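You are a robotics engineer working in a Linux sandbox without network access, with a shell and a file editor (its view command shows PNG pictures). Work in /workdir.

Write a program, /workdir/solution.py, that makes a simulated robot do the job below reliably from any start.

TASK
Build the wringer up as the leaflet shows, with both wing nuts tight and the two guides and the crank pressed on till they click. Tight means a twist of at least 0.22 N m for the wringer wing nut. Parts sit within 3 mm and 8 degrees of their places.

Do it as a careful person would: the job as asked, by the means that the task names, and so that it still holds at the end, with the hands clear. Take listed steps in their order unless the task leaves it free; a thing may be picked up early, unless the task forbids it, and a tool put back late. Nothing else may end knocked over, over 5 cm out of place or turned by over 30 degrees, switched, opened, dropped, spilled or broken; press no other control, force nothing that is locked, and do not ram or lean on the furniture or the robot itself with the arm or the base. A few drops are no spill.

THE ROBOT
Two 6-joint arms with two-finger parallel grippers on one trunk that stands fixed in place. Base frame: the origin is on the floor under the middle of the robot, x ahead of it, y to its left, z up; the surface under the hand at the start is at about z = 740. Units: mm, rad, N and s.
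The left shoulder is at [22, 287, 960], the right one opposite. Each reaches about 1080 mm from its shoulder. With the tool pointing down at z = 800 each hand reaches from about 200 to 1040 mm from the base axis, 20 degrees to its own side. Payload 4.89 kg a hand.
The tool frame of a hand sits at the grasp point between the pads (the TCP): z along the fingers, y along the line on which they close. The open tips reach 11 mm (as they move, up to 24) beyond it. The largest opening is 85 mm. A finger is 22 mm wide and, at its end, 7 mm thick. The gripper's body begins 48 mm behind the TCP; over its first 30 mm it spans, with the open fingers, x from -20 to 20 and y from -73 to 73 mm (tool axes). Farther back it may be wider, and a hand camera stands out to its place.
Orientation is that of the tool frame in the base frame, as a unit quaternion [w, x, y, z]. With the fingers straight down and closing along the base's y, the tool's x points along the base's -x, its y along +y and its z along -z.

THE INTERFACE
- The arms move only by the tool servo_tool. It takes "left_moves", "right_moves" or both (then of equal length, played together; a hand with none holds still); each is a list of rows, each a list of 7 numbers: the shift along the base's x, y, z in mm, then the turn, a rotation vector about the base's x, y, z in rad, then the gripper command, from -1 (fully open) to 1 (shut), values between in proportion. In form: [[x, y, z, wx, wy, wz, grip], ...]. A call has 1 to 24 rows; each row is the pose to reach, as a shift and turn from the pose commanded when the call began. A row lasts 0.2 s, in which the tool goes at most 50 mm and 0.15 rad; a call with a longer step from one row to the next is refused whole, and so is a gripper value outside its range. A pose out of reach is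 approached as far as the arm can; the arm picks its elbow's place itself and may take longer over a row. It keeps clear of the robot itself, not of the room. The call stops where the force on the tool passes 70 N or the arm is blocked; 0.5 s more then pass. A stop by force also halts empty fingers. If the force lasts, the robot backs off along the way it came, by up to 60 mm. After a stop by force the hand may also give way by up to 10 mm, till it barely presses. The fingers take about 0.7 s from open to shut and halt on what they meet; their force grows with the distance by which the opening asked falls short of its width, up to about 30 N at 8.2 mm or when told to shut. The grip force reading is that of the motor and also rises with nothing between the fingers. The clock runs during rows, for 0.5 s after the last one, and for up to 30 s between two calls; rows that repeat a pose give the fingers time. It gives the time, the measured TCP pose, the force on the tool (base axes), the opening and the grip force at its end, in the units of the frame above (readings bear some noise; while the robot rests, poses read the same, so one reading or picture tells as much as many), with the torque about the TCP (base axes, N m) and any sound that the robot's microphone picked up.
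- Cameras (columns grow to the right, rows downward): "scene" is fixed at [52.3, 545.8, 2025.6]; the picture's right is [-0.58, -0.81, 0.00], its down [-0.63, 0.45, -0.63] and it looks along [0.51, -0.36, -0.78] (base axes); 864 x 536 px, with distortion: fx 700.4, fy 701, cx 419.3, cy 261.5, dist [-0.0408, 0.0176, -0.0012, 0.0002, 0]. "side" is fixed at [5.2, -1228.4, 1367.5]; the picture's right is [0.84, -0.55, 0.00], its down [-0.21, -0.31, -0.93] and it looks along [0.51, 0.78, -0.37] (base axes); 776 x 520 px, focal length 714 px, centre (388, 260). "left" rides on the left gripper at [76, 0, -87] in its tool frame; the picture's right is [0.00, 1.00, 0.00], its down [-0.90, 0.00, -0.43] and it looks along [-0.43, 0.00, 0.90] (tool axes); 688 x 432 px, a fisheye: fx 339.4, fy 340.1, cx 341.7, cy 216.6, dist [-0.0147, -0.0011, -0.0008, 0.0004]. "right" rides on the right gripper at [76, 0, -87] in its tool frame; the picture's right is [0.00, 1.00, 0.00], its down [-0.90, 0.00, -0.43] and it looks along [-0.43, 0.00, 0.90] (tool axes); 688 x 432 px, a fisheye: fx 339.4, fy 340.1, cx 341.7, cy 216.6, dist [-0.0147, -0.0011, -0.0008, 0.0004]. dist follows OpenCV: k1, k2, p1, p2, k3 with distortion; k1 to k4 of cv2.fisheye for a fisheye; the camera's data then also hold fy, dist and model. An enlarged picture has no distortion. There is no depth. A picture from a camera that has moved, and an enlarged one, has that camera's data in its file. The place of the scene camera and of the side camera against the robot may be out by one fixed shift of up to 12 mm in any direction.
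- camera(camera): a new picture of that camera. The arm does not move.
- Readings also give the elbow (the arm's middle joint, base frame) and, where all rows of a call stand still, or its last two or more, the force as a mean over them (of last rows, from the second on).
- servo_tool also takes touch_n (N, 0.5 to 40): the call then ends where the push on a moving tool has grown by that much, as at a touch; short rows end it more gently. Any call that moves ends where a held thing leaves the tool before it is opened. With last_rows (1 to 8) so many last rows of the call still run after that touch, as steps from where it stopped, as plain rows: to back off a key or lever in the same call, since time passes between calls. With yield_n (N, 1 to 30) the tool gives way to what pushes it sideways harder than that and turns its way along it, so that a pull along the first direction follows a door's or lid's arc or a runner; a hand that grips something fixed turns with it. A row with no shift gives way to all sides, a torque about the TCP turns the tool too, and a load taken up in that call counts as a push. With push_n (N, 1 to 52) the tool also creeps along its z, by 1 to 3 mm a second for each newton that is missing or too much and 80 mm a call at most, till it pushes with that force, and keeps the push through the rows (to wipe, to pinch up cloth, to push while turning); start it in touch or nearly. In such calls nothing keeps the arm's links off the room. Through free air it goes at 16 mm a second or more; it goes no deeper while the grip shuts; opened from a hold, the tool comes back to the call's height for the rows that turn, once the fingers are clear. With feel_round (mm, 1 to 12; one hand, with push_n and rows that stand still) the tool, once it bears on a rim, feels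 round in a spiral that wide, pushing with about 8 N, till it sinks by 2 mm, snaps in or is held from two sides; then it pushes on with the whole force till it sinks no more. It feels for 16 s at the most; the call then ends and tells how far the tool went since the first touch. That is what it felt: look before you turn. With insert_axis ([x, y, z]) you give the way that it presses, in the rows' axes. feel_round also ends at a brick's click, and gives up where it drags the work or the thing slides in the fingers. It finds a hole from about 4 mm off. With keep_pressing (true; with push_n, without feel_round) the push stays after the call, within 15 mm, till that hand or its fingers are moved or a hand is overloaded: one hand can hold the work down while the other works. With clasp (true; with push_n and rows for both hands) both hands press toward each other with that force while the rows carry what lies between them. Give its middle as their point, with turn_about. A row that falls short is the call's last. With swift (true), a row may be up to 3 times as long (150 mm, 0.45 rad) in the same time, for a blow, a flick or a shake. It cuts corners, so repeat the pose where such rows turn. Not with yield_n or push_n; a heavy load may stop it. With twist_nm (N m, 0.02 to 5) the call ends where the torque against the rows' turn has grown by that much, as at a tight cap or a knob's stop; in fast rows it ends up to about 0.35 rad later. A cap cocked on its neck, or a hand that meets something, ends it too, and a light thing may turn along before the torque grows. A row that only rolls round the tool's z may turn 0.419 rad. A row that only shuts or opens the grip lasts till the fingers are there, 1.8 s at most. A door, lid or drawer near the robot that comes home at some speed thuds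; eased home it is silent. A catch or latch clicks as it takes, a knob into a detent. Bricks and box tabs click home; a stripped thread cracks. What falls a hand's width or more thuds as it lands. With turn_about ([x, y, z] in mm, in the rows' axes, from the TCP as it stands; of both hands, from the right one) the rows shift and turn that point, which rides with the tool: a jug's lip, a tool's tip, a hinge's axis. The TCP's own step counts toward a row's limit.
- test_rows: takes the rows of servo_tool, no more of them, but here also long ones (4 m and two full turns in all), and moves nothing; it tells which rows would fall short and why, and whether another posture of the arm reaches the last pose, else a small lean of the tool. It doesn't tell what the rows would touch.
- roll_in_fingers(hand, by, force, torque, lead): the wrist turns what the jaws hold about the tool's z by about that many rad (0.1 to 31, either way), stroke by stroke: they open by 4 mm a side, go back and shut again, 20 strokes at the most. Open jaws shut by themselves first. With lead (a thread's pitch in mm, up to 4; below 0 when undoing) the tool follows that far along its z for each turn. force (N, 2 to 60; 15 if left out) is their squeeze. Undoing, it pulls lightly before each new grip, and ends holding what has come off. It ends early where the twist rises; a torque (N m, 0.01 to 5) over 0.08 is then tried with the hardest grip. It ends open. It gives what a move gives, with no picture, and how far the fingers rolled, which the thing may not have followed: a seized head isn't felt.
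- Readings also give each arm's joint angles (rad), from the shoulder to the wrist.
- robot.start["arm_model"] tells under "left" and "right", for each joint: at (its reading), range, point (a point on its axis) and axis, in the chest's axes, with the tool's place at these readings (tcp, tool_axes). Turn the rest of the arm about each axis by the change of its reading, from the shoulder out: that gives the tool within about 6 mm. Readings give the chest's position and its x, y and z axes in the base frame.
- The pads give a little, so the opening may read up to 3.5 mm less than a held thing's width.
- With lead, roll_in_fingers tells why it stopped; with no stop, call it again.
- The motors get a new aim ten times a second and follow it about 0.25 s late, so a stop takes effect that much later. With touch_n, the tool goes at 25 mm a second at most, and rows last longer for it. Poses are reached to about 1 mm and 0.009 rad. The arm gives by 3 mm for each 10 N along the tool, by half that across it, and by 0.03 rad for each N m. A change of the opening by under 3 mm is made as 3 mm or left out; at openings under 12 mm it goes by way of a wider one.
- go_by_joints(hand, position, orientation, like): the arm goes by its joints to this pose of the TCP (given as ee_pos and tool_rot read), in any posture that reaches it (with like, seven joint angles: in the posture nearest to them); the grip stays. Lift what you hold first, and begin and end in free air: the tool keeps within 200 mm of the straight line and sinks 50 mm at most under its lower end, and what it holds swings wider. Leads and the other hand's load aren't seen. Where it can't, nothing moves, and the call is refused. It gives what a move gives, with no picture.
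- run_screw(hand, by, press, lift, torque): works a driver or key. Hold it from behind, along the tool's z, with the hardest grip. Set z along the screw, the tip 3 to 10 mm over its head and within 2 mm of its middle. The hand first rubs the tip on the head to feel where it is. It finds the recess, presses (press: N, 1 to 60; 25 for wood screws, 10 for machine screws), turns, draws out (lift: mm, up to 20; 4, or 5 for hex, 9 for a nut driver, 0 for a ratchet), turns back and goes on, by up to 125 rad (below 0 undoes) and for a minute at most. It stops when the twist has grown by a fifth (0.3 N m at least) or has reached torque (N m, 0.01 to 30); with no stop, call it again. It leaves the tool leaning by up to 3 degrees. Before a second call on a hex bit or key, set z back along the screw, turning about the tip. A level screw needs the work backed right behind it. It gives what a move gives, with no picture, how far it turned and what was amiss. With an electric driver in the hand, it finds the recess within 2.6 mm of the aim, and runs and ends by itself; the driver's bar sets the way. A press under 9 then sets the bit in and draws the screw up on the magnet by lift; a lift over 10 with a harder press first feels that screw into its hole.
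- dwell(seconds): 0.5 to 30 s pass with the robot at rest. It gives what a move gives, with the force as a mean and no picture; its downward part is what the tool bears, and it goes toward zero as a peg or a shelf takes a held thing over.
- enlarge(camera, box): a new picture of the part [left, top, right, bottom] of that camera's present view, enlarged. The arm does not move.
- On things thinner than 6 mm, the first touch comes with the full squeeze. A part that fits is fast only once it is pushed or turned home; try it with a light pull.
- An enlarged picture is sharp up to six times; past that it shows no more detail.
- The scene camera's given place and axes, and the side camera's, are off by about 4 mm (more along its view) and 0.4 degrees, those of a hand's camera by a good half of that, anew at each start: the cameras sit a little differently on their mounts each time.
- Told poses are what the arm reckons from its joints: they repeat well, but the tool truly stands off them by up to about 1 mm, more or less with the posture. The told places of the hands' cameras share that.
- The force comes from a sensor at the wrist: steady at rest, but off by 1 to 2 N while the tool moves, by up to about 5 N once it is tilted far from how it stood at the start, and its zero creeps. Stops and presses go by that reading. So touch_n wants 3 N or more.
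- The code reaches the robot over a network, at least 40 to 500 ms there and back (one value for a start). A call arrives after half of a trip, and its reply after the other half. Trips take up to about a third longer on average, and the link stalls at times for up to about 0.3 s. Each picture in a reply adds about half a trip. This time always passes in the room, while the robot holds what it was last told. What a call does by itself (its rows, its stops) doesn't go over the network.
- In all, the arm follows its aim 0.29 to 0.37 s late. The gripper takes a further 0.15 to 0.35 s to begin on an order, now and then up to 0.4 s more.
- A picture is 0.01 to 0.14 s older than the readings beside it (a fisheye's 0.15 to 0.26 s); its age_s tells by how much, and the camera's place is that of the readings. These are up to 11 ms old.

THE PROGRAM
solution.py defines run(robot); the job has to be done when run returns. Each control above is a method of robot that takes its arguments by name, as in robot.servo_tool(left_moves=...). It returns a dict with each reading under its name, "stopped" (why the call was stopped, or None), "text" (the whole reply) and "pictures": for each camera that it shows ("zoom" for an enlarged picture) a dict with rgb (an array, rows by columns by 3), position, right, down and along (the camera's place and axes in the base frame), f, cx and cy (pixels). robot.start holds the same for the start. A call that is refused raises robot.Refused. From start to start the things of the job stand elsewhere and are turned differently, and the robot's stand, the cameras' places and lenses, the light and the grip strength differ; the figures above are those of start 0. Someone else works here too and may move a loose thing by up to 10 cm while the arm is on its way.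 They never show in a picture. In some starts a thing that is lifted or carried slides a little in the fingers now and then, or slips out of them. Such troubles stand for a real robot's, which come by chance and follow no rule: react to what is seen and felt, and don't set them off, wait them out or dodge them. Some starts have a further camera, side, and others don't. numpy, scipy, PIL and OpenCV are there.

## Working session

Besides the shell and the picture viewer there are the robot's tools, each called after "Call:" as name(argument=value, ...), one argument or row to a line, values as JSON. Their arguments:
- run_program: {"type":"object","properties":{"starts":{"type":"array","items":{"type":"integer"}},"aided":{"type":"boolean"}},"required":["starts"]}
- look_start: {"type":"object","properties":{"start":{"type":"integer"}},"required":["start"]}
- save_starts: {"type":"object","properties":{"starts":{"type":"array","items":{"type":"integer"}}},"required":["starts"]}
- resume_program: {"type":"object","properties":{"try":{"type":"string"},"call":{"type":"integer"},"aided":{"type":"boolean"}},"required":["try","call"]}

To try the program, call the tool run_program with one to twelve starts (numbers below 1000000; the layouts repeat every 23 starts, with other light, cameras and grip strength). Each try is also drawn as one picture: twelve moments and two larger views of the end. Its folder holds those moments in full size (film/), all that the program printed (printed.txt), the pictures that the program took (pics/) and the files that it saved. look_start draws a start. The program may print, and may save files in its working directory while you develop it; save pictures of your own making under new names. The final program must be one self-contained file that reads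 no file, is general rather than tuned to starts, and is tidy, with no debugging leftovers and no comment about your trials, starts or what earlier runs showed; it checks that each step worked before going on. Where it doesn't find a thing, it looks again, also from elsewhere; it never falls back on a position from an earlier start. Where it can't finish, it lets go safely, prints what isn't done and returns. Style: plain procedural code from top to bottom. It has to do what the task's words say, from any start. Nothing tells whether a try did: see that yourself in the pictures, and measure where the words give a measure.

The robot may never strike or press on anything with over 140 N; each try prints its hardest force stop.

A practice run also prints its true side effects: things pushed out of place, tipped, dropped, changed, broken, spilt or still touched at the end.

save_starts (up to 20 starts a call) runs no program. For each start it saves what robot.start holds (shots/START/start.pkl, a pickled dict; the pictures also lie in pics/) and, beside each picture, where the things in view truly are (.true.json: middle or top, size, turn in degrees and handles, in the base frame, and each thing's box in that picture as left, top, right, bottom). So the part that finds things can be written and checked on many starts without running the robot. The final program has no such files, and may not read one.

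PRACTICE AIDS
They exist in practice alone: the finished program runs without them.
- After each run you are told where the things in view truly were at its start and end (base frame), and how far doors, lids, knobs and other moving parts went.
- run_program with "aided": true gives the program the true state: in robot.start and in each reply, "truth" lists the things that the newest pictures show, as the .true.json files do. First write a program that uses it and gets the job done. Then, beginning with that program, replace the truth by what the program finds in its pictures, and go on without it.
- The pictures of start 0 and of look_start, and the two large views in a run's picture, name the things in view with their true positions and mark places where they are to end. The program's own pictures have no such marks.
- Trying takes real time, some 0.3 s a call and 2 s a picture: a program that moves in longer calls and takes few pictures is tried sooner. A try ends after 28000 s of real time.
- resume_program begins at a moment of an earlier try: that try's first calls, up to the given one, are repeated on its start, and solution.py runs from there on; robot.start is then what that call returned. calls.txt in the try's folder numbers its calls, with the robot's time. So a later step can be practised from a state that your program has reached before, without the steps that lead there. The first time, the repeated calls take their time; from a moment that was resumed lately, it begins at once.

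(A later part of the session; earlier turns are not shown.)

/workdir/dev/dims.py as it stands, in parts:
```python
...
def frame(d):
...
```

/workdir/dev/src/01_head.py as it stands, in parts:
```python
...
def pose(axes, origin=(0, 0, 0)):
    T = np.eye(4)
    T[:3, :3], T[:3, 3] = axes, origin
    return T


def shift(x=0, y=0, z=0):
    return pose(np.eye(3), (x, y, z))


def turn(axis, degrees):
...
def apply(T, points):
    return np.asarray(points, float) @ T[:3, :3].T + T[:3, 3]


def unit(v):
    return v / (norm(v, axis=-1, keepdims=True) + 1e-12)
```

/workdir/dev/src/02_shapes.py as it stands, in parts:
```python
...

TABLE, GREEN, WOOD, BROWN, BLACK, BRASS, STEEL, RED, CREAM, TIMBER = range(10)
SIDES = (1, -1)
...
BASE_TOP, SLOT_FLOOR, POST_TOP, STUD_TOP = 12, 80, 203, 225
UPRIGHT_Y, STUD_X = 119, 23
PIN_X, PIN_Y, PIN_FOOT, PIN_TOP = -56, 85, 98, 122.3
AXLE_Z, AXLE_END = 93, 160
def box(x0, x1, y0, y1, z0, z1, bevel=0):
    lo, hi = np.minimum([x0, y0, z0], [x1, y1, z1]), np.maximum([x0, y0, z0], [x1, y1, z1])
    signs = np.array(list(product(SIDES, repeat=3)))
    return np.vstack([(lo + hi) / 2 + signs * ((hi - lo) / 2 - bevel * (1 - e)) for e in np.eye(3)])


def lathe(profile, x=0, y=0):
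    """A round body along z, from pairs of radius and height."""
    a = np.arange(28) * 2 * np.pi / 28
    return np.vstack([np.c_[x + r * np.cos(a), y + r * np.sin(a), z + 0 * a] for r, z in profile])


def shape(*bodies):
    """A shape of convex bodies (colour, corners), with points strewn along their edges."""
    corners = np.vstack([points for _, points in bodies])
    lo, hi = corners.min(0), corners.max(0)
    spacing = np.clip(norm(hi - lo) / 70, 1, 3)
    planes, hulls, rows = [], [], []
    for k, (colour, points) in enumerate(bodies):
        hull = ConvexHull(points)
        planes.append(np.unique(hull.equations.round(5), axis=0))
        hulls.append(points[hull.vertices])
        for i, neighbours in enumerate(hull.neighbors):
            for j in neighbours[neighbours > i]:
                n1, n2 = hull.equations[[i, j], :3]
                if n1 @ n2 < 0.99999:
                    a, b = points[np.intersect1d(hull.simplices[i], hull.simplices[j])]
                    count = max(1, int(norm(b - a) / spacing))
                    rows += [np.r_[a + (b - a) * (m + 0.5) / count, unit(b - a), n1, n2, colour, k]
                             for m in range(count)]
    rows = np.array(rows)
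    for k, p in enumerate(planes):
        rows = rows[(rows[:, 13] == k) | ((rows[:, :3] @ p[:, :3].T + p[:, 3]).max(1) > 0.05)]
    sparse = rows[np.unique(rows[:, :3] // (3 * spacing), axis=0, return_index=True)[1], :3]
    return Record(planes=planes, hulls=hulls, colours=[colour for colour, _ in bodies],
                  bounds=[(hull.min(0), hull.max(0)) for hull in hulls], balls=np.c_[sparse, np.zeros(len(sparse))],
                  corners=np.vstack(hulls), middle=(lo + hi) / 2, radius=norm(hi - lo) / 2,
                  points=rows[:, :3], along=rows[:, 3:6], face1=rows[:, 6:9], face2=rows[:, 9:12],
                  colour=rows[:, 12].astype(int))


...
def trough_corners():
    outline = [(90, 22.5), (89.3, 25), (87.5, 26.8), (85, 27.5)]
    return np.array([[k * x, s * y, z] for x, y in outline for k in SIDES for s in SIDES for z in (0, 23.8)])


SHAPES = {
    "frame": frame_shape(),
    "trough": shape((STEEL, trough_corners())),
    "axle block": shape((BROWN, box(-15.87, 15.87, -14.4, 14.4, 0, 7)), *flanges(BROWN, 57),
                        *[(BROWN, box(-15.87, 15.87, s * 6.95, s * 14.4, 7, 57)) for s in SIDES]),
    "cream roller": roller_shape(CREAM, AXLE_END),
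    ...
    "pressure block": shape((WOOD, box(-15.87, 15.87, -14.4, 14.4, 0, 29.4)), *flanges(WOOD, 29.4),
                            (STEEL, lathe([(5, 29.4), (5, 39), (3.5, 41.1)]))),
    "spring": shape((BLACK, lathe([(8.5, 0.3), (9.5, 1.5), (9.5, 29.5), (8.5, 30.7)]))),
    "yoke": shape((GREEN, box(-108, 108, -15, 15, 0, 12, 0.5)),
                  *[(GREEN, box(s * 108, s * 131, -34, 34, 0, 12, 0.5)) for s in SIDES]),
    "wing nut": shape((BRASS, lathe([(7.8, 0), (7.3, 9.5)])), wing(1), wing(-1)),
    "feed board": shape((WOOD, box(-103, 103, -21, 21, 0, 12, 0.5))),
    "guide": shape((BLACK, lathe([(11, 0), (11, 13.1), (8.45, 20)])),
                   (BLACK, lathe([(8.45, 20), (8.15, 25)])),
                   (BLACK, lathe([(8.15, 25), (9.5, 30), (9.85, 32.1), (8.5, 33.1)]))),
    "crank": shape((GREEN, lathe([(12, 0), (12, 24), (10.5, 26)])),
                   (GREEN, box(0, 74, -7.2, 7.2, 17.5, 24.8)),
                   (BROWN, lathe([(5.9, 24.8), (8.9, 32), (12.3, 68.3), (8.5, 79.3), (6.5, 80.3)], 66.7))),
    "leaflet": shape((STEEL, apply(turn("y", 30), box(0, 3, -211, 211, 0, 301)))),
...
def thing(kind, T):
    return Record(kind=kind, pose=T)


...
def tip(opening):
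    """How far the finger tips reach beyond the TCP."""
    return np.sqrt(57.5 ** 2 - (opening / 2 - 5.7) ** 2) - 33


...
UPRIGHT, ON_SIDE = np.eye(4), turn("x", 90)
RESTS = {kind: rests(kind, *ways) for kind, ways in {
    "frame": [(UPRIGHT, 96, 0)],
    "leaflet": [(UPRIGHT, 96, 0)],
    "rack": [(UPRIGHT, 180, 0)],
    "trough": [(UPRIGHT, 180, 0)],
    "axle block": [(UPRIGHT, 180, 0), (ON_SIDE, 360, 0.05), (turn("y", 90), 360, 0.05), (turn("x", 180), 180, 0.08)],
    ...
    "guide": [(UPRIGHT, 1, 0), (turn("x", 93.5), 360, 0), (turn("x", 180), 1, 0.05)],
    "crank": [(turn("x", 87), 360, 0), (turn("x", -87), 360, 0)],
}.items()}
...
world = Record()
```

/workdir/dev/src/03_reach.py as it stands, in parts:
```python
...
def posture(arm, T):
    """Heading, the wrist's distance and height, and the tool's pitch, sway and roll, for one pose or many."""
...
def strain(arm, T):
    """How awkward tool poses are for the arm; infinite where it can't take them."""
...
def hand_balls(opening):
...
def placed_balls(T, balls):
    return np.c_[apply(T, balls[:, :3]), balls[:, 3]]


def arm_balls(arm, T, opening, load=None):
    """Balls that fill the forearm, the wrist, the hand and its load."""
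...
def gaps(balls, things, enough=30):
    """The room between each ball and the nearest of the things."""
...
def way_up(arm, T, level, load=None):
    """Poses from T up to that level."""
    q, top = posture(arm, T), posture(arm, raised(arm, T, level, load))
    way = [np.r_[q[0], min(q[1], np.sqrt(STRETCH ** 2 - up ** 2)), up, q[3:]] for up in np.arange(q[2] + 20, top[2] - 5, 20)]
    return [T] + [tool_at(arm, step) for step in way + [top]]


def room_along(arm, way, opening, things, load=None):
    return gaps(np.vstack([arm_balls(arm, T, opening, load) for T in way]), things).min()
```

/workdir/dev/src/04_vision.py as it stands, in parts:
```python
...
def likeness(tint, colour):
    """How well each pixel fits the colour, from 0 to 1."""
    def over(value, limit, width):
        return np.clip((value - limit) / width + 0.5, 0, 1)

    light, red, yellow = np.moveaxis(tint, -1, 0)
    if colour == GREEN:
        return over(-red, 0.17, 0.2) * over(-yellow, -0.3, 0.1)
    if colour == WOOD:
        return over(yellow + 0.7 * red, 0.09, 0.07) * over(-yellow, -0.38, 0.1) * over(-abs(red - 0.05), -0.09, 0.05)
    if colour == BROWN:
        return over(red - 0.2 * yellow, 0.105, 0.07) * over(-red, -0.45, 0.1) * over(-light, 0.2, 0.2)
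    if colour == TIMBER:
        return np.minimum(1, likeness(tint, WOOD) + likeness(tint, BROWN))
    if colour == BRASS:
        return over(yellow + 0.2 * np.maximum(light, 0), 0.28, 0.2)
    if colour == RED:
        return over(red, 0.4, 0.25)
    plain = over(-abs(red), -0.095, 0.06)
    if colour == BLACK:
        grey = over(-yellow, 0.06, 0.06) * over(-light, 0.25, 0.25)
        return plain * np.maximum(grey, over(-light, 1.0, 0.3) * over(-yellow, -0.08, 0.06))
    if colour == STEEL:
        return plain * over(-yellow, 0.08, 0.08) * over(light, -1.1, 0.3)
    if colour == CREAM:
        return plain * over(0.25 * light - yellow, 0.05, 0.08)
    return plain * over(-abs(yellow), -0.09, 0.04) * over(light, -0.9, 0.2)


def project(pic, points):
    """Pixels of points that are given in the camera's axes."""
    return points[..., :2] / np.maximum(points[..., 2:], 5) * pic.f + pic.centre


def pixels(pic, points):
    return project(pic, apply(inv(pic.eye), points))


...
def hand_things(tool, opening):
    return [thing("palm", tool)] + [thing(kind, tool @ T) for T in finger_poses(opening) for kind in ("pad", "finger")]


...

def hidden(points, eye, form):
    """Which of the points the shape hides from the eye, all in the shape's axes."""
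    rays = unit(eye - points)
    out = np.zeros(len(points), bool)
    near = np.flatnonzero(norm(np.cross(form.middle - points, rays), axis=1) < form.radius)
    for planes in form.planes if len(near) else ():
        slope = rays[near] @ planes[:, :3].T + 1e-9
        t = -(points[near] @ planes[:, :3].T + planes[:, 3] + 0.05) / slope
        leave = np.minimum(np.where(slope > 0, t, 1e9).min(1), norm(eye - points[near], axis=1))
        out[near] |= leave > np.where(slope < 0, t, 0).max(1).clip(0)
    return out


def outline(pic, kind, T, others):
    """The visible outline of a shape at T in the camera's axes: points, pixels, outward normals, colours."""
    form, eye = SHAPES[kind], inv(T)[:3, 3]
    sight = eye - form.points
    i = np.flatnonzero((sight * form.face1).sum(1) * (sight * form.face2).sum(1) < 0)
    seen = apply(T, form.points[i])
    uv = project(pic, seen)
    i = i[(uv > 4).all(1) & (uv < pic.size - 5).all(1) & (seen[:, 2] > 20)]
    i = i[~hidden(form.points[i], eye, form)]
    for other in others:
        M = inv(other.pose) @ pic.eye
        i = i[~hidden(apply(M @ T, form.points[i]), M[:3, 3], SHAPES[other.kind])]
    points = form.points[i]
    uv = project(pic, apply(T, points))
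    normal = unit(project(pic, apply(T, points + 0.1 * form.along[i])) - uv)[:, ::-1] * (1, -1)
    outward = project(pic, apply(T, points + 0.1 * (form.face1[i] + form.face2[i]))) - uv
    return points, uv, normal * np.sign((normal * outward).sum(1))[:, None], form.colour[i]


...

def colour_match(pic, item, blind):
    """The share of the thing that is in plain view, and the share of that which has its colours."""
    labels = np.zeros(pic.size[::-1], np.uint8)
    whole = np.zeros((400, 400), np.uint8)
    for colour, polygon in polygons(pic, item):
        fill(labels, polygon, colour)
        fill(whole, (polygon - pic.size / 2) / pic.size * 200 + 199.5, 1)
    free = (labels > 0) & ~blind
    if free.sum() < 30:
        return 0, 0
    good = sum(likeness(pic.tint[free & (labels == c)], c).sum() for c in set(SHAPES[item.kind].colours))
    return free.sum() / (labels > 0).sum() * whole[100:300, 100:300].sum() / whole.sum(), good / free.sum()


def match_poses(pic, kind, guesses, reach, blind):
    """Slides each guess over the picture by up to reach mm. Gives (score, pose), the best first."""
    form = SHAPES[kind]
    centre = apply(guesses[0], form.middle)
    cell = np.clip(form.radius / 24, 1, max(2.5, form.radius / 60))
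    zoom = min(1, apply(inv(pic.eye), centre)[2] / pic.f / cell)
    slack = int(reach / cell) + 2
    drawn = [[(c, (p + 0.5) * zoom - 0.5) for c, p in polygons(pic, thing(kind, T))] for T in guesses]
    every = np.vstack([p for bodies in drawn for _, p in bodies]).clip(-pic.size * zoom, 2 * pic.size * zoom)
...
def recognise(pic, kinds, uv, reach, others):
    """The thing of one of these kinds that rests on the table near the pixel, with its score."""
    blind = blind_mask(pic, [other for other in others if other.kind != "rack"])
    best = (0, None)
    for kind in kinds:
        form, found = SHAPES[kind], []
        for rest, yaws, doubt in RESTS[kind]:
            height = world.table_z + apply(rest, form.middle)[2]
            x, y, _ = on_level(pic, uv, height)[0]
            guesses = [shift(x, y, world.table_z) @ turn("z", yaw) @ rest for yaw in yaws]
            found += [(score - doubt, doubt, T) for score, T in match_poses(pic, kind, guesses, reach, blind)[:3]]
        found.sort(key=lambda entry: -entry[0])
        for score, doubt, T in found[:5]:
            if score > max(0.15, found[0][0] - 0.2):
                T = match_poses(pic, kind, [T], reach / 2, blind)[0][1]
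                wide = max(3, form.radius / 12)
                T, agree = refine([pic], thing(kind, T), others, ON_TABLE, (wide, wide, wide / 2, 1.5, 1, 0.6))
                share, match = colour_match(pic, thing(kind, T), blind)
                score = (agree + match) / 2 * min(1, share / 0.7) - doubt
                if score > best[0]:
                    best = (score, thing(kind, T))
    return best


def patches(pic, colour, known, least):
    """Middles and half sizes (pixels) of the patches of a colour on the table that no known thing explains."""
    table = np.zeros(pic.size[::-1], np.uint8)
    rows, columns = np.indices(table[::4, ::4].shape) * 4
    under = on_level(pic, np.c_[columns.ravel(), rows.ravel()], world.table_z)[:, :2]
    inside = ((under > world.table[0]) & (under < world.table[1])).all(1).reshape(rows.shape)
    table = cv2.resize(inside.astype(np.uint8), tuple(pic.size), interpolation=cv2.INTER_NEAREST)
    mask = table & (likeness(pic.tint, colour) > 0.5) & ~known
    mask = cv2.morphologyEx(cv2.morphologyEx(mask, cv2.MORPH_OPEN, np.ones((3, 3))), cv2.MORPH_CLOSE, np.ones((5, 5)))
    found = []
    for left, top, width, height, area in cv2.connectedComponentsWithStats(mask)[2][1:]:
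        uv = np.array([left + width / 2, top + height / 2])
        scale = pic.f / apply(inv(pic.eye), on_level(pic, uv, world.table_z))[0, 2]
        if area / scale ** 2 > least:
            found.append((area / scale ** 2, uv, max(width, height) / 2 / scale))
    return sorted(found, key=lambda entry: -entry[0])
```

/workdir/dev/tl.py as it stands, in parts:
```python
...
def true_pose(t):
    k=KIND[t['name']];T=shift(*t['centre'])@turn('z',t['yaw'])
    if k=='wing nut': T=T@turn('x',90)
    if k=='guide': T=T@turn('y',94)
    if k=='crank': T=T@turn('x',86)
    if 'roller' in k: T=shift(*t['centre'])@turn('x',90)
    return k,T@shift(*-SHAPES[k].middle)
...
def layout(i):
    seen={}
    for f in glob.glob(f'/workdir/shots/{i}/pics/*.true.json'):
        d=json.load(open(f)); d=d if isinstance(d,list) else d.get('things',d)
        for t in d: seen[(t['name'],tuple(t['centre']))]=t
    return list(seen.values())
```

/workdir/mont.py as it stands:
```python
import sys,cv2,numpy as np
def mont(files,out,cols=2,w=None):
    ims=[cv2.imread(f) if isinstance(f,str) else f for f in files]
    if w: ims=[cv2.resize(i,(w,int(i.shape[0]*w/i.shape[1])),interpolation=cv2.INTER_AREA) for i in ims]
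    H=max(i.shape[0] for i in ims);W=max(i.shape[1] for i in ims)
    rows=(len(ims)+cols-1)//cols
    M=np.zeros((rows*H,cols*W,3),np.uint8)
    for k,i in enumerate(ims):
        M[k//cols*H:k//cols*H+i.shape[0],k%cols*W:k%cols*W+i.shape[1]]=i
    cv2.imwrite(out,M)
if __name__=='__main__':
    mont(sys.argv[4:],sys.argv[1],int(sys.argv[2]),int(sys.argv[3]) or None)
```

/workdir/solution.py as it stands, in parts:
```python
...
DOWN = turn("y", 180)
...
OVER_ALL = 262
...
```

View /workdir/pics/m1.png

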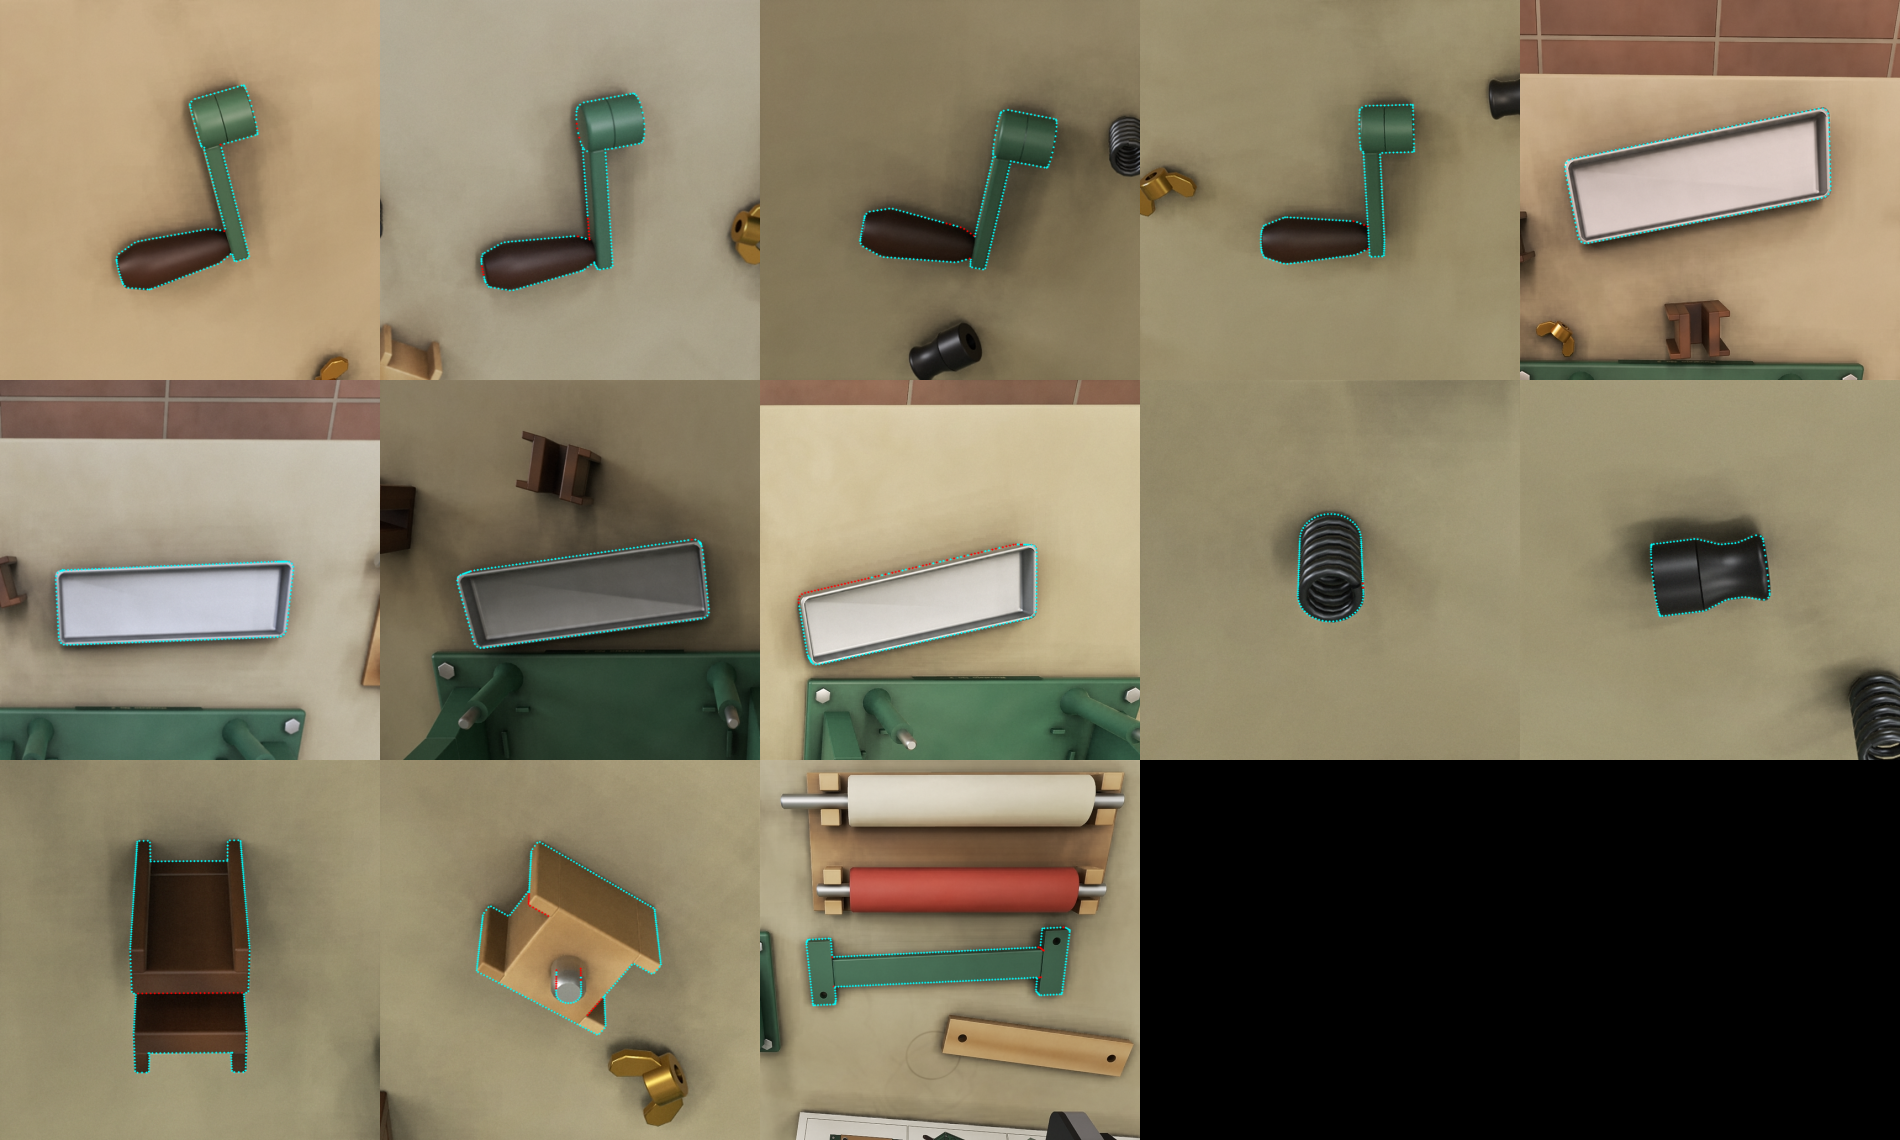

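```bash
cd /workdir/dev && cat > ed.py <<'E'
def ed(p,*pairs):
    p=p if '/' in p else __import__('glob').glob(f'/workdir/dev/src/{p}*')[0];s=open(p).read()
    for a,b in zip(pairs[::2],pairs[1::2]):
        if isinstance(a,tuple):
            i=s.index(a[0]);j=s.index(a[1],i+1) if a[1] else len(s);s=s[:i]+b+s[j:]
        else:
            assert a in s,a; s=s.replace(a,b)
    open(p,'w').write(s)
E
python3 - <<'E'
from ed import ed
ed('02','CREAM, TIMBER = range(10)','CREAM, TIMBER, SHINY = range(11)','11.85','11.8','15.87','15.68','14.4','14.2','21.5','21.33','s * 6.95','s * 7',
'(STEEL, lathe([(5, 29.4)','(SHINY, lathe([(5, 29.4)','if n1 @ n2 < 0.99999:','if n1 @ n2 < 0.99999 and colour != SHINY:',
'[(8.5, 0.3), (9.5, 1.5), (9.5, 29.5), (8.5, 30.7)]','[(8.35, 0.3), (9.35, 1.5), (9.35, 30), (8.35, 31.2)]',
'box(-108, 108, -15, 15, 0, 12, 0.5)','box(-107.2, 107.2, -14.4, 14.4, 0, 12, 0.5)','box(s * 108, s * 131, -34, 34,','box(s * 107.2, s * 130.9, -33.9, 33.9,',
'[(11, 0), (11, 13.1), (8.45, 20)]','[(10.8, 0), (10.8, 13.1), (8.25, 20)]','[(8.45, 20), (8.15, 25)]','[(8.25, 20), (8.05, 25)]','[(8.15, 25), (9.5, 30), (9.85, 32.1), (8.5, 33.1)]','[(8.05, 25), (9.45, 30), (9.75, 31.8), (8.5, 32.8)]',
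'[(12, 0), (12, 24), (10.5, 26)]','[(11.85, 0), (11.85, 24), (10.4, 26)]','box(0, 74, -7.2, 7.2, 17.5, 24.8)','box(0, 72.2, -6.85, 6.85, 17.45, 24.8)',
'[(5.9, 24.8), (8.9, 32), (12.3, 68.3), (8.5, 79.3), (6.5, 80.3)], 66.7','[(5.5, 24.8), (8.8, 32), (12.2, 68.2), (8.4, 78.9), (6.4, 79.9)], 64.9',
'[(90, 22.5), (89.3, 25), (87.5, 26.8), (85, 27.5)]','[(89.8, 22.2), (89.1, 24.7), (87.3, 26.5), (84.8, 27.2)]',
'[(turn("x", 87), 360, 0), (turn("x", -87), 360, 0)]','[(turn("y", 1.7) @ turn("x", s * 85.7), 360, 0) for s in SIDES]',
"""    sparse = rows""","""    grid = lo + (hi - lo) * np.array(list(product(np.linspace(0.05, 0.95, 10), repeat=3)))
    within = np.array([(grid @ p[:, :3].T + p[:, 3]).max(1) < -0.5 for p in planes])
    sparse = rows""",
"""                  colour=rows[:, 12].astype(int))""","""                  colour=rows[:, 12].astype(int), inner=[grid[mask] for mask in within])""",
"return Record(kind=kind, pose=T)","return Record(kind=kind, pose=T, fitted=False)")
ed('04',"    if colour == TIMBER:","    if colour == SHINY:\n        return np.full_like(light, 0.7)\n    if colour == TIMBER:",
("def colour_match","def match_poses"),'''def colour_match(pic, item, others):
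    """The share of the thing that is in plain view, and the share of that which has its colours."""
    form, likes = SHAPES[item.kind], []
    for colour, points in zip(form.colours, form.inner):
        points = apply(item.pose, points)
        u, v = pixels(pic, points[in_view(pic, points, others + hand_things(pic.tool, pic.opening))]).astype(int).T
        likes += list(likeness(pic.tint[v, u], colour))
    return len(likes) / sum(map(len, form.inner)), sum(likes) / max(len(likes), 1)


''',
("def hidden","    points = form.points[i]\n"),'''def hidden(points, eye, form):
    """Which of the points the shape hides from the eye, all in the shape's axes."""
    rays = unit(eye - points)
    out = np.zeros(len(points), bool)
    near = np.flatnonzero(norm(np.cross(form.middle - points, rays), axis=1) < form.radius)
    for planes in form.planes if len(near) else ():
        slope = rays[near] @ planes[:, :3].T + 1e-9
        t = -(points[near] @ planes[:, :3].T + planes[:, 3] + 0.05) / slope
        leave = np.minimum(np.where(slope > 0, t, 1e9).min(1), norm(eye - points[near], axis=1))
        out[near] |= leave > np.where(slope < 0, t, 0).max(1).clip(0)
    return out


def in_view(pic, points, things):
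    """Which of the points lie in the picture with none of the things before them."""
    seen = apply(inv(pic.eye), points)
    uv = project(pic, seen)
    free = (uv > 4).all(1) & (uv < pic.size - 5).all(1) & (seen[:, 2] > 20)
    for item in things:
        M = inv(item.pose)
        free[free] = ~hidden(apply(M, points[free]), apply(M, pic.eye[:3, 3]), SHAPES[item.kind])
    return free


def outline(pic, kind, T, others):
    """The visible outline of a shape at T in the camera's axes: points, pixels, outward normals, colours."""
    form = SHAPES[kind]
    sight = inv(T)[:3, 3] - form.points
    i = np.flatnonzero((sight * form.face1).sum(1) * (sight * form.face2).sum(1) < 0)
    i = i[in_view(pic, apply(pic.eye @ T, form.points[i]), [thing(kind, pic.eye @ T)] + others)]
''',"colour_match(pic, thing(kind, T), blind)","colour_match(pic, thing(kind, T), others)",
"    table = np.zeros(pic.size[::-1], np.uint8)\n    rows, columns = np.indices(table[::4, ::4].shape) * 4","    rows, columns = np.indices(known[::4, ::4].shape) * 4")
E
cat > src/07_plan.py <<'E'
# ---------------------------------------------------------------- holds, and the way to a good one

def holds(rest, yaw, width, points, depth, tilts, fits=False, cost=0.0):
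    """Holds on a part that lies as in rest. The jaws close along y turned by yaw, the fingers lean
    by each tilt and reach that deep below each point. With fits, the part can be fitted from them."""
    found = []
    for (k, point), tilt, flip in product(enumerate(points), {s * t for t in tilts for s in SIDES}, (0, 180)):
        lean = np.sin(np.radians(tilt))
        tool = (shift(*point) @ inv(rest) @ turn("z", yaw) @ shift(8.8 * lean, 0, 11 * abs(lean) - depth)
                @ turn("y", -tilt) @ turn("z", flip) @ DOWN @ shift(z=-tip(width)))
        found.append(Record(tool=tool, width=width, fits=fits, cost=cost + 0.2 * (k > 0) + (tilt / 60) ** 2))
    return found


def block_holds(top, depth):
    return (holds(UPRIGHT, 90, 31.4, [(0, y, top) for y in (0, -11, 11)], depth, (0, 5, 10, 15, 20), True)
            + holds(UPRIGHT, 90, 31.4, [(0, 0, top)], 26, (0, 30, 40, 50), top < 40, 0.2)
            + holds(UPRIGHT, 0, 42.7, [(x, 0, top) for x in (-10, 10)], 26, (0, 20, 30, 40, 50), cost=0.5)
            + holds(ON_SIDE, 90, 31.4, [(0, 21.3, top - 10)], 22, (0, 45), cost=0.5))


def bar_holds(width, aside):
    return holds(UPRIGHT, 0, width, [(x, 0, 12) for x in (0, -aside, aside)], 10.5, (0, 7, 14, 21, 30, 40, 50), True)


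LEANS = (0, 15, 30, 45, 53)
ROLLER_HOLDS = holds(ON_SIDE, 90, 40, [(0, 0, z) for z in (0, -15, 15)], 11, (0, 10, 20, 30, 40), True)
HOLDS = {
    "trough": holds(UPRIGHT, 0, 55, [(x, 0, 24) for x in (0, -18, 18)], 19, (0, 7, 14, 21, 30, 45), True),
    "axle block": block_holds(57, 12),
    "cream roller": ROLLER_HOLDS,
    "red roller": ROLLER_HOLDS,
    "pressure block": block_holds(29.4, 20),
    "spring": (holds(UPRIGHT, 0, 19, [(0, 0, 31)], 19, LEANS, True)
               + holds(ON_SIDE, 90, 19, [(0, 0, 16)], 8, LEANS, cost=0.5)),
    "yoke": bar_holds(28.8, 20),
    "wing nut": (holds(UPRIGHT, 90, 33.6, [(0, 0, 13)], 9, (0, 4, 8), True)
                 + holds(ON_SIDE, 90, 33.6, [(0, 0, 13)], 6.5, LEANS)
                 + holds(ON_SIDE, 0, 18, [(0, 0, 9)], 6.5, LEANS, cost=0.6)),
    "feed board": bar_holds(42, 20),
    "guide": (holds(UPRIGHT, 0, 21.8, [(0, 0, 33)], 29, (0, 10, 20, 30), True)
              + holds(ON_SIDE, 90, 21.8, [(0, 0, 13.5)], 9.4, LEANS)
              + holds(ON_SIDE, 0, 33, [(0, 0, 16.4)], 9.4, LEANS, cost=0.6)),
    "crank": (holds(ON_SIDE, 90, 23.8, [(0, 0, z) for z in (3, 0)], 7, (0, 15, 25, 35, 45), True)
              + holds(ON_SIDE, 0, 7.4, [(36, 0, 21.1)], 9, LEANS, cost=0.3)
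              + holds(inv(ON_SIDE), 0, 7.4, [(36, 0, 21.1)], 9, LEANS, cost=0.3)
              + holds(ON_SIDE, 90, 22, [(65, 0, 54)], 9, LEANS, cost=1)),
}
HOLDS = {kind: [hold for hold in options
                if gaps(placed_balls(hold.tool, hand_balls(round(hold.width) + 4)), [thing(kind, UPRIGHT)]).min() > 0.7]
         for kind, options in HOLDS.items()}

ROUND = [turn("z", a) for a in range(0, 360, 15)]
SYMMETRIES = {kind: [UPRIGHT, turn("z", 180)] for kind in HOLDS} | {
    "cream roller": ROUND, "red roller": ROUND + [T @ DOWN for T in ROUND], "guide": ROUND,
    "spring": ROUND + [T @ shift(z=31.5) @ DOWN for T in ROUND], "crank": [UPRIGHT]}
JAW_PLAY = 10


def tightness(room, least):
    return np.inf if room < least else 2 * max(0, 1 - (room - least) / 10) ** 2


def table_cost(arm, kind, T, hold, things):
    """How tight it is to pick up or put down a part at T with this hold."""
    tool, opening = T @ hold.tool, hold.width + JAW_PLAY
    balls = arm_balls(arm, tool, opening)
    if (balls[:, 2] - 1.15 * balls[:, 3]).min() < world.table_z or gaps(balls, things).min() < 1.5:
        return np.inf
    load = Record(kind=kind, grip=inv(hold.tool))
    way = way_up(arm, tool, OVER_ALL, load)
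    return tightness(min(room_along(arm, way[:2], opening, things), room_along(arm, way[2:], opening, things, load)), 1.5)


def seat_cost(arm, job, T, hold, things):
    """How tight it is to bring a part to T, where it is let go, with this hold."""
    load = Record(kind=job.kind, grip=inv(hold.tool))
    length = job.entry + 10 - (T[:3, 3] - job.seat[:3, 3]) @ job.out * (job.kind != "spring")
    way = [shift(*job.out * d) @ T @ hold.tool for d in np.linspace(0, length, int(length / 15) + 2)]
    cost = strain(arm, way[-1]) + tightness(room_along(arm, way, hold.width + 6, things), 0.5)
    if cost < np.inf:
        cost += tightness(room_along(arm, way_up(arm, way[-1], OVER_ALL, load), hold.width, things, load), 3)
    return cost


def stages(kind, things):
    """Poses on free spots of the table where a part may be put down, and how cramped they are."""
    (x0, y0), (x1, y1) = world.table
    grid = np.array([(x, y, world.table_z + 5, 0) for x in np.arange(x0 + 70, (x0 + x1) / 2 + 40, 20)
                     for y in np.arange(y0 + 90, y1 - 90, 20)])
    merit = gaps(grid, things, 110) - 0.1 * abs(grid[:, 0] - x0 - 140) - 0.04 * abs(grid[:, 1] - world.frame.pose[1, 3])
    form, found = SHAPES[kind], []
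    for _ in range(12):
        spot = grid[merit.argmax()]
        merit[norm(grid - spot, axis=1) < 110] = -np.inf
        for rest, yaws, doubt in RESTS[kind][:1 if "roller" in kind else None]:
            for yaw in yaws[::4 if form.radius > 80 else 2] if doubt < 0.06 else ():
                T = shift(*spot[:2], world.table_z) @ turn("z", yaw) @ rest
                balls = placed_balls(T, form.balls)
                if balls[:, 0].min() > x0 + 15 and (room := gaps(balls, things, 50).min()) > 10:
                    found.append((T, 1 - room / 50 + 100 * doubt + abs(spot[1] - world.frame.pose[1, 3]) / 1000))
    return found


def plan(item, job, things):
    """The first of the easiest series of picks that gets the part to its seat, or None.

    Gives the arm, the hold, the symmetry under which it is taken, the pose to bring the part to,
    whether that is at the seat, and the cost of the whole series.
    """
    options, symmetries = HOLDS[item.kind], SYMMETRIES[item.kind]
    places = [(item.pose, 0)] + job.releases + stages(item.kind, things)
    first_stage = 1 + len(job.releases)
    poses = np.array([T for T, _ in places])[:, None] @ symmetries
    tools = poses[:, :, None] @ [hold.tool for hold in options]
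    flat = tools.reshape(-1, 4, 4)
    costs = np.array([strain(arm, flat).reshape(tools.shape[:3]) for arm in world.arms]) + [hold.cost for hold in options]
    lowest = (tools[..., 2, 3] + [tip(hold.width) for hold in options] * tools[..., 2, 2] - 11 * abs(tools[..., 2, 0])
              - [hold.width / 2 + 12 for hold in options] * abs(tools[..., 2, 1]))
    costs += np.where(lowest > world.table_z, 4 * tools[..., 2, 1] ** 2, np.inf)
    costs[:, 1:first_stage, :, [not hold.fits for hold in options]] = np.inf
    toll = np.array([np.inf] + [extra + 2 * (n >= first_stage) for n, (_, extra) in enumerate(places)][1:])
    links, checked = costs.min(2), set()
    while True:
        onward = np.where(np.arange(len(places)) < first_stage, toll, np.inf)
        for _ in range(4):
            held = (links + onward[:, None]).min(1, keepdims=True)
            onward[first_stage:] = (toll + (links + held).min((0, 2)))[first_stage:]
        total = (links + held)[:, 0].min()
        if total == np.inf:
            return None
        chain, n = [], 0
        while not 0 < n < first_stage:
            a, h = np.unravel_index((links + held)[:, n].argmin(), (2, len(options)))
            chain.append((a, n, costs[a, n, :, h].argmin(), h))
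            n = (links[a, :, h] + onward).argmin()
            chain.append((a, n, costs[a, n, :, h].argmin(), h))
        if checked >= set(chain):
            (a, _, s, h), (_, n, t, _) = chain[:2]
            return Record(arm=world.arms[a], hold=options[h], symmetry=symmetries[s], goal=poses[n, t],
                          last=n < first_stage, cost=total, chain=chain, tools=[tools[c[1:]] for c in chain])
        for a, n, s, h in sorted(set(chain) - checked, key=lambda link: link[1]):
            checked.add((a, n, s, h))
            extra = (seat_cost(world.arms[a], job, poses[n, s], options[h], things) if 0 < n < first_stage
                     else table_cost(world.arms[a], item.kind, poses[n, s], options[h], things))
            costs[a, n, s, h] += extra
            links[a, n, h] = costs[a, n, :, h].min()
            if extra > 0:
                break


def list_jobs():
    """The leaflet's steps: each part's seat, the way out of it, how far out it begins to engage,
    and the poses in which the hand may let go of it."""
    def job(kind, seat, entry, releases=((UPRIGHT, 0),), out=(0, 0, 1)):
        seat = world.frame.pose @ seat
        return Record(kind=kind, seat=seat, entry=entry, out=world.frame.pose[:3, :3] @ out,
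                      releases=[(seat @ T, cost) for T, cost in releases])

    across = turn("z", 90)
    fork_top, red_z, yoke_top = SLOT_FLOOR + 57, AXLE_Z + 40, POST_TOP + 12
    return [
        job("trough", shift(z=BASE_TOP) @ across, 6),
        *[job("axle block", shift(0, s * UPRIGHT_Y, SLOT_FLOOR) @ across, POST_TOP - SLOT_FLOOR,
              [(shift(z=z), z / 12) for z in (0, 6, 12, 20)]) for s in SIDES],
        job("cream roller", shift(z=AXLE_Z) @ ON_SIDE, fork_top + 6 - AXLE_Z),
        job("red roller", shift(z=red_z) @ ON_SIDE, fork_top + 6 - red_z),
        *[job("pressure block", shift(0, s * UPRIGHT_Y, red_z + 6) @ across, POST_TOP - red_z - 6) for s in SIDES],
        *[job("spring", shift(0, s * UPRIGHT_Y, red_z + 35.4), 11.7) for s in SIDES],
        job("yoke", shift(z=POST_TOP) @ across, STUD_TOP - POST_TOP),
        *[job("wing nut", shift(-s * STUD_X, s * UPRIGHT_Y, yoke_top), STUD_TOP - yoke_top,
              [(shift(z=8) @ turn("z", a), 0) for a in range(0, 180, 15)]) for s in SIDES],
        job("feed board", shift(PIN_X, 0, PIN_FOOT) @ across, PIN_TOP - PIN_FOOT,
            [(shift(z=21) @ turn("x", a), a / 5) for a in (12, 14, 16, 18)]),
        *[job("guide", shift(PIN_X, s * PIN_Y, PIN_FOOT + 12), PIN_TOP - PIN_FOOT - 12) for s in SIDES],
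        job("crank", shift(0, 14 - AXLE_END, AXLE_Z) @ ON_SIDE, 14,
            [(turn("z", a), abs(a) / 60) for a in range(-45, 46, 15)], (0, -1, 0))]


E
cat > p1.py <<'E'
from tl import *
import time,pickle
world.table_z=740;world.surveyed=True
world.arms=[Record(name=h,side=s,base=np.array([60,420*s,960.]),load=None) for h,s in(('left',1),('right',-1))]
def setup(i):
    its=[thing(*true_pose(t)) for t in layout(i)]
    for t in its:
        if 'roller' not in t.kind: t.pose[2,3]+=740-apply(t.pose,SHAPES[t.kind].corners)[:,2].min()
    fy=[t for t in its if t.kind=='red roller'][0].pose[1,3]-330
    world.frame=thing('frame',shift(850,fy,740));world.table=np.array([[575,fy-650],[1190,fy+710]])
    world.things=[world.frame,thing('rack',shift(695,fy+330,740)),thing('leaflet',shift(1075,fy+400,740))]+its
if __name__=='__main__':
  for i in map(int,sys.argv[1:]):
    setup(i);o=[];t0=time.time()
    for job in list_jobs():
        c=[t for t in world.things if t.kind==job.kind and not t.fitted]
        P=[(plan(t,job,[u for u in world.things if u is not t]),t) for t in c]
        p,t=min(P,key=lambda a:a[0].cost if a[0] else 1e9)
        o.append(job.kind[:4]+':'+('NONE' if not p else f'{p.cost:.1f}'+''.join(('LR'[c[0]] if k%2==0 else '>')+f'{np.degrees(np.arccos(min(1,-T[2,2]))):.0f}' for k,(c,T) in enumerate(zip(p.chain,p.tools)))))
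        t.pose=job.seat;t.fitted=True
    print(i,int(world.frame.pose[1,3]),round(time.time()-t0),*o,flush=True)
E
export OMP_NUM_THREADS=1 OPENBLAS_NUM_THREADS=1; (timeout 500 python3 p1.py 0 2 & timeout 500 python3 p1.py 3 11; wait)
```

```text
0 -100 51 trou:0.4R0>0 axle:3.5R15>15 axle:2.7R0>0 crea:NONE red :NONE pres:3.4R20>20 pres:3.4R20>20 spri:2.3R15>15 spri:2.3R15>15 yoke:1.4L30>30 wing:NONE wing:NONE feed:NONE guid:NONE guid:NONE cran:3.5R21>25
3 -150 57 trou:0.5R0>0 axle:3.3R10>10 axle:3.3R10>10 crea:NONE red :NONE pres:3.3R20>20 pres:6.7R20>20R20>20 spri:2.3R15>15 spri:2.3R15>15 yoke:0.9R21>21 wing:NONE wing:NONE feed:NONE guid:NONE guid:NONE cran:3.5R21>25
2 0 62 trou:0.4R0>0 axle:4.7R0>0L0>0 axle:2.7R0>0 crea:NONE red :NONE pres:3.7R20>20 pres:6.6L20>20R20>20 spri:2.3L15>15 spri:2.3R15>15 yoke:0.5L21>21 wing:NONE wing:NONE feed:NONE guid:NONE guid:NONE cran:7.4R4>5R21>25
11 50 56 trou:0.4L0>0 axle:2.7L0>0 axle:2.8R5>5 crea:NONE red :NONE pres:5.3R0>0L20>20 pres:6.9R30>30L20>20 spri:3.1L30>30 spri:2.3R15>15 yoke:0.2L7>7 wing:NONE wing:NONE feed:NONE guid:NONE guid:NONE cran:3.4R21>25
```

```bash
cd /workdir/dev && cat > p2.py <<'E'
from p1 import *
print({k:(len(v),sum(h.fits for h in v)) for k,v in HOLDS.items()})
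setup(0)
for job in list_jobs():
    t=[t for t in world.things if t.kind==job.kind and not t.fitted][0];th=[u for u in world.things if u is not t]
    if job.kind in('cream roller','wing nut','feed board','guide','pressure block'):
        R=[]
        for arm in world.arms:
          for T,_ in job.releases:
            for S in SYMMETRIES[t.kind]:
              for h in HOLDS[t.kind]:
                M=T@S@h.tool
                if h.fits and strain(arm,M)<9:
                    B=arm_balls(arm,M,h.width+6);g=gaps(B,th);R.append((g.min().round(1),arm.name,posture(arm,M).round(),B[g.argmin()]-[850,-100,740,0],strain(arm,shift(z=job.entry+10)@M)))
        R.sort(key=lambda r:-r[0]);print(job.kind,len(R),*R[:2],sep='\n  ')
    t.pose=job.seat;t.fitted=True
E
python3 p2.py
```

```text
{'trough': (66, 66), 'axle block': (110, 54), 'cream roller': (54, 54), 'red roller': (54, 54), 'pressure block': (110, 68), 'spring': (36, 18), 'yoke': (76, 76), 'wing nut': (46, 10), 'feed board': (78, 78), 'guide': (50, 14), 'crank': (84, 34)}
cream roller
  488
  (np.float64(30.0), 'left', array([-32., 768.,  55.,  21.,  24., -60.]), array([-456.05,  315.24,  384.86,   43.  ]), array(0.09))
  (np.float64(30.0), 'left', array([-26., 720.,  39.,  31.,   4., 112.]), array([-459.23,  357.52,  431.7 ,   43.  ]), array(0.08))
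pressure block
  144
  (np.float64(1.4), 'left', array([ -20.,  693.,  149.,   19.,    7., -161.]), array([ -7.21,  96.75, 157.04,   3.75]), array(0.7))
  (np.float64(1.4), 'left', array([-20., 693., 149.,  19.,   7.,  19.]), array([ -7.21,  96.75, 157.04,   3.75]), array(0.01))
pressure block
  64
  (np.float64(1.4), 'right', array([  5., 613., 148.,  20.,  -2.,  -5.]), array([ -7.21, -96.75, 157.04,   3.75]), array(0.))
  (np.float64(1.4), 'right', array([  5., 613., 148.,  20.,  -2.,  -5.]), array([ -7.21, -96.75, 157.04,   3.75]), array(0.))
wing nut
  228
  (np.float64(15.2), 'left', array([ -19.,  724.,  258.,    8.,    3., -161.]), array([-15.17,  95.25, 233.98,   3.75]), array(0.7))
  (np.float64(15.2), 'left', array([-19., 724., 258.,   8.,   3.,  19.]), array([-15.17,  95.25, 233.98,   3.75]), array(0.))
wing nut
  212
  (np.float64(14.8), 'right', array([  3., 746., 281.,  -5.,   6., 132.]), array([   4.1 , -133.69,  233.3 ,    3.75]), array(0.56))
  (np.float64(14.8), 'right', array([  3., 746., 281.,  -5.,   6., -48.]), array([   4.1 , -133.69,  233.3 ,    3.75]), array(0.46))
feed board
  616
  (np.float64(-10.0), 'left', array([-21., 792., 165.,  -6., -17., 111.]), array([ -9.19,  33.19, 214.16,  10.  ]), array(inf))
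  (np.float64(-10.0), 'left', array([-21., 792., 165.,  -6., -17., 111.]), array([ -9.19,  33.19, 214.16,  10.  ]), array(inf))
guide
  508
  (np.float64(4.5), 'left', array([-24., 672., 116.,  18.,   8.,  23.]), array([-63.15,  99.5 , 114.99,   0.5 ]), array(0.01))
  (np.float64(4.5), 'left', array([ -24.,  672.,  116.,   18.,    8., -157.]), array([-63.15,  70.5 , 114.99,   0.5 ]), array(0.52))
guide
  370
  (np.float64(4.5), 'left', array([-34., 779., 119.,  17.,  11.,  33.]), array([-63.15, -70.5 , 114.99,   0.5 ]), array(0.02))
  (np.float64(4.5), 'left', array([ -34.,  779.,  119.,   17.,   11., -147.]), array([-63.15, -99.5 , 114.99,   0.5 ]), array(0.15))
```

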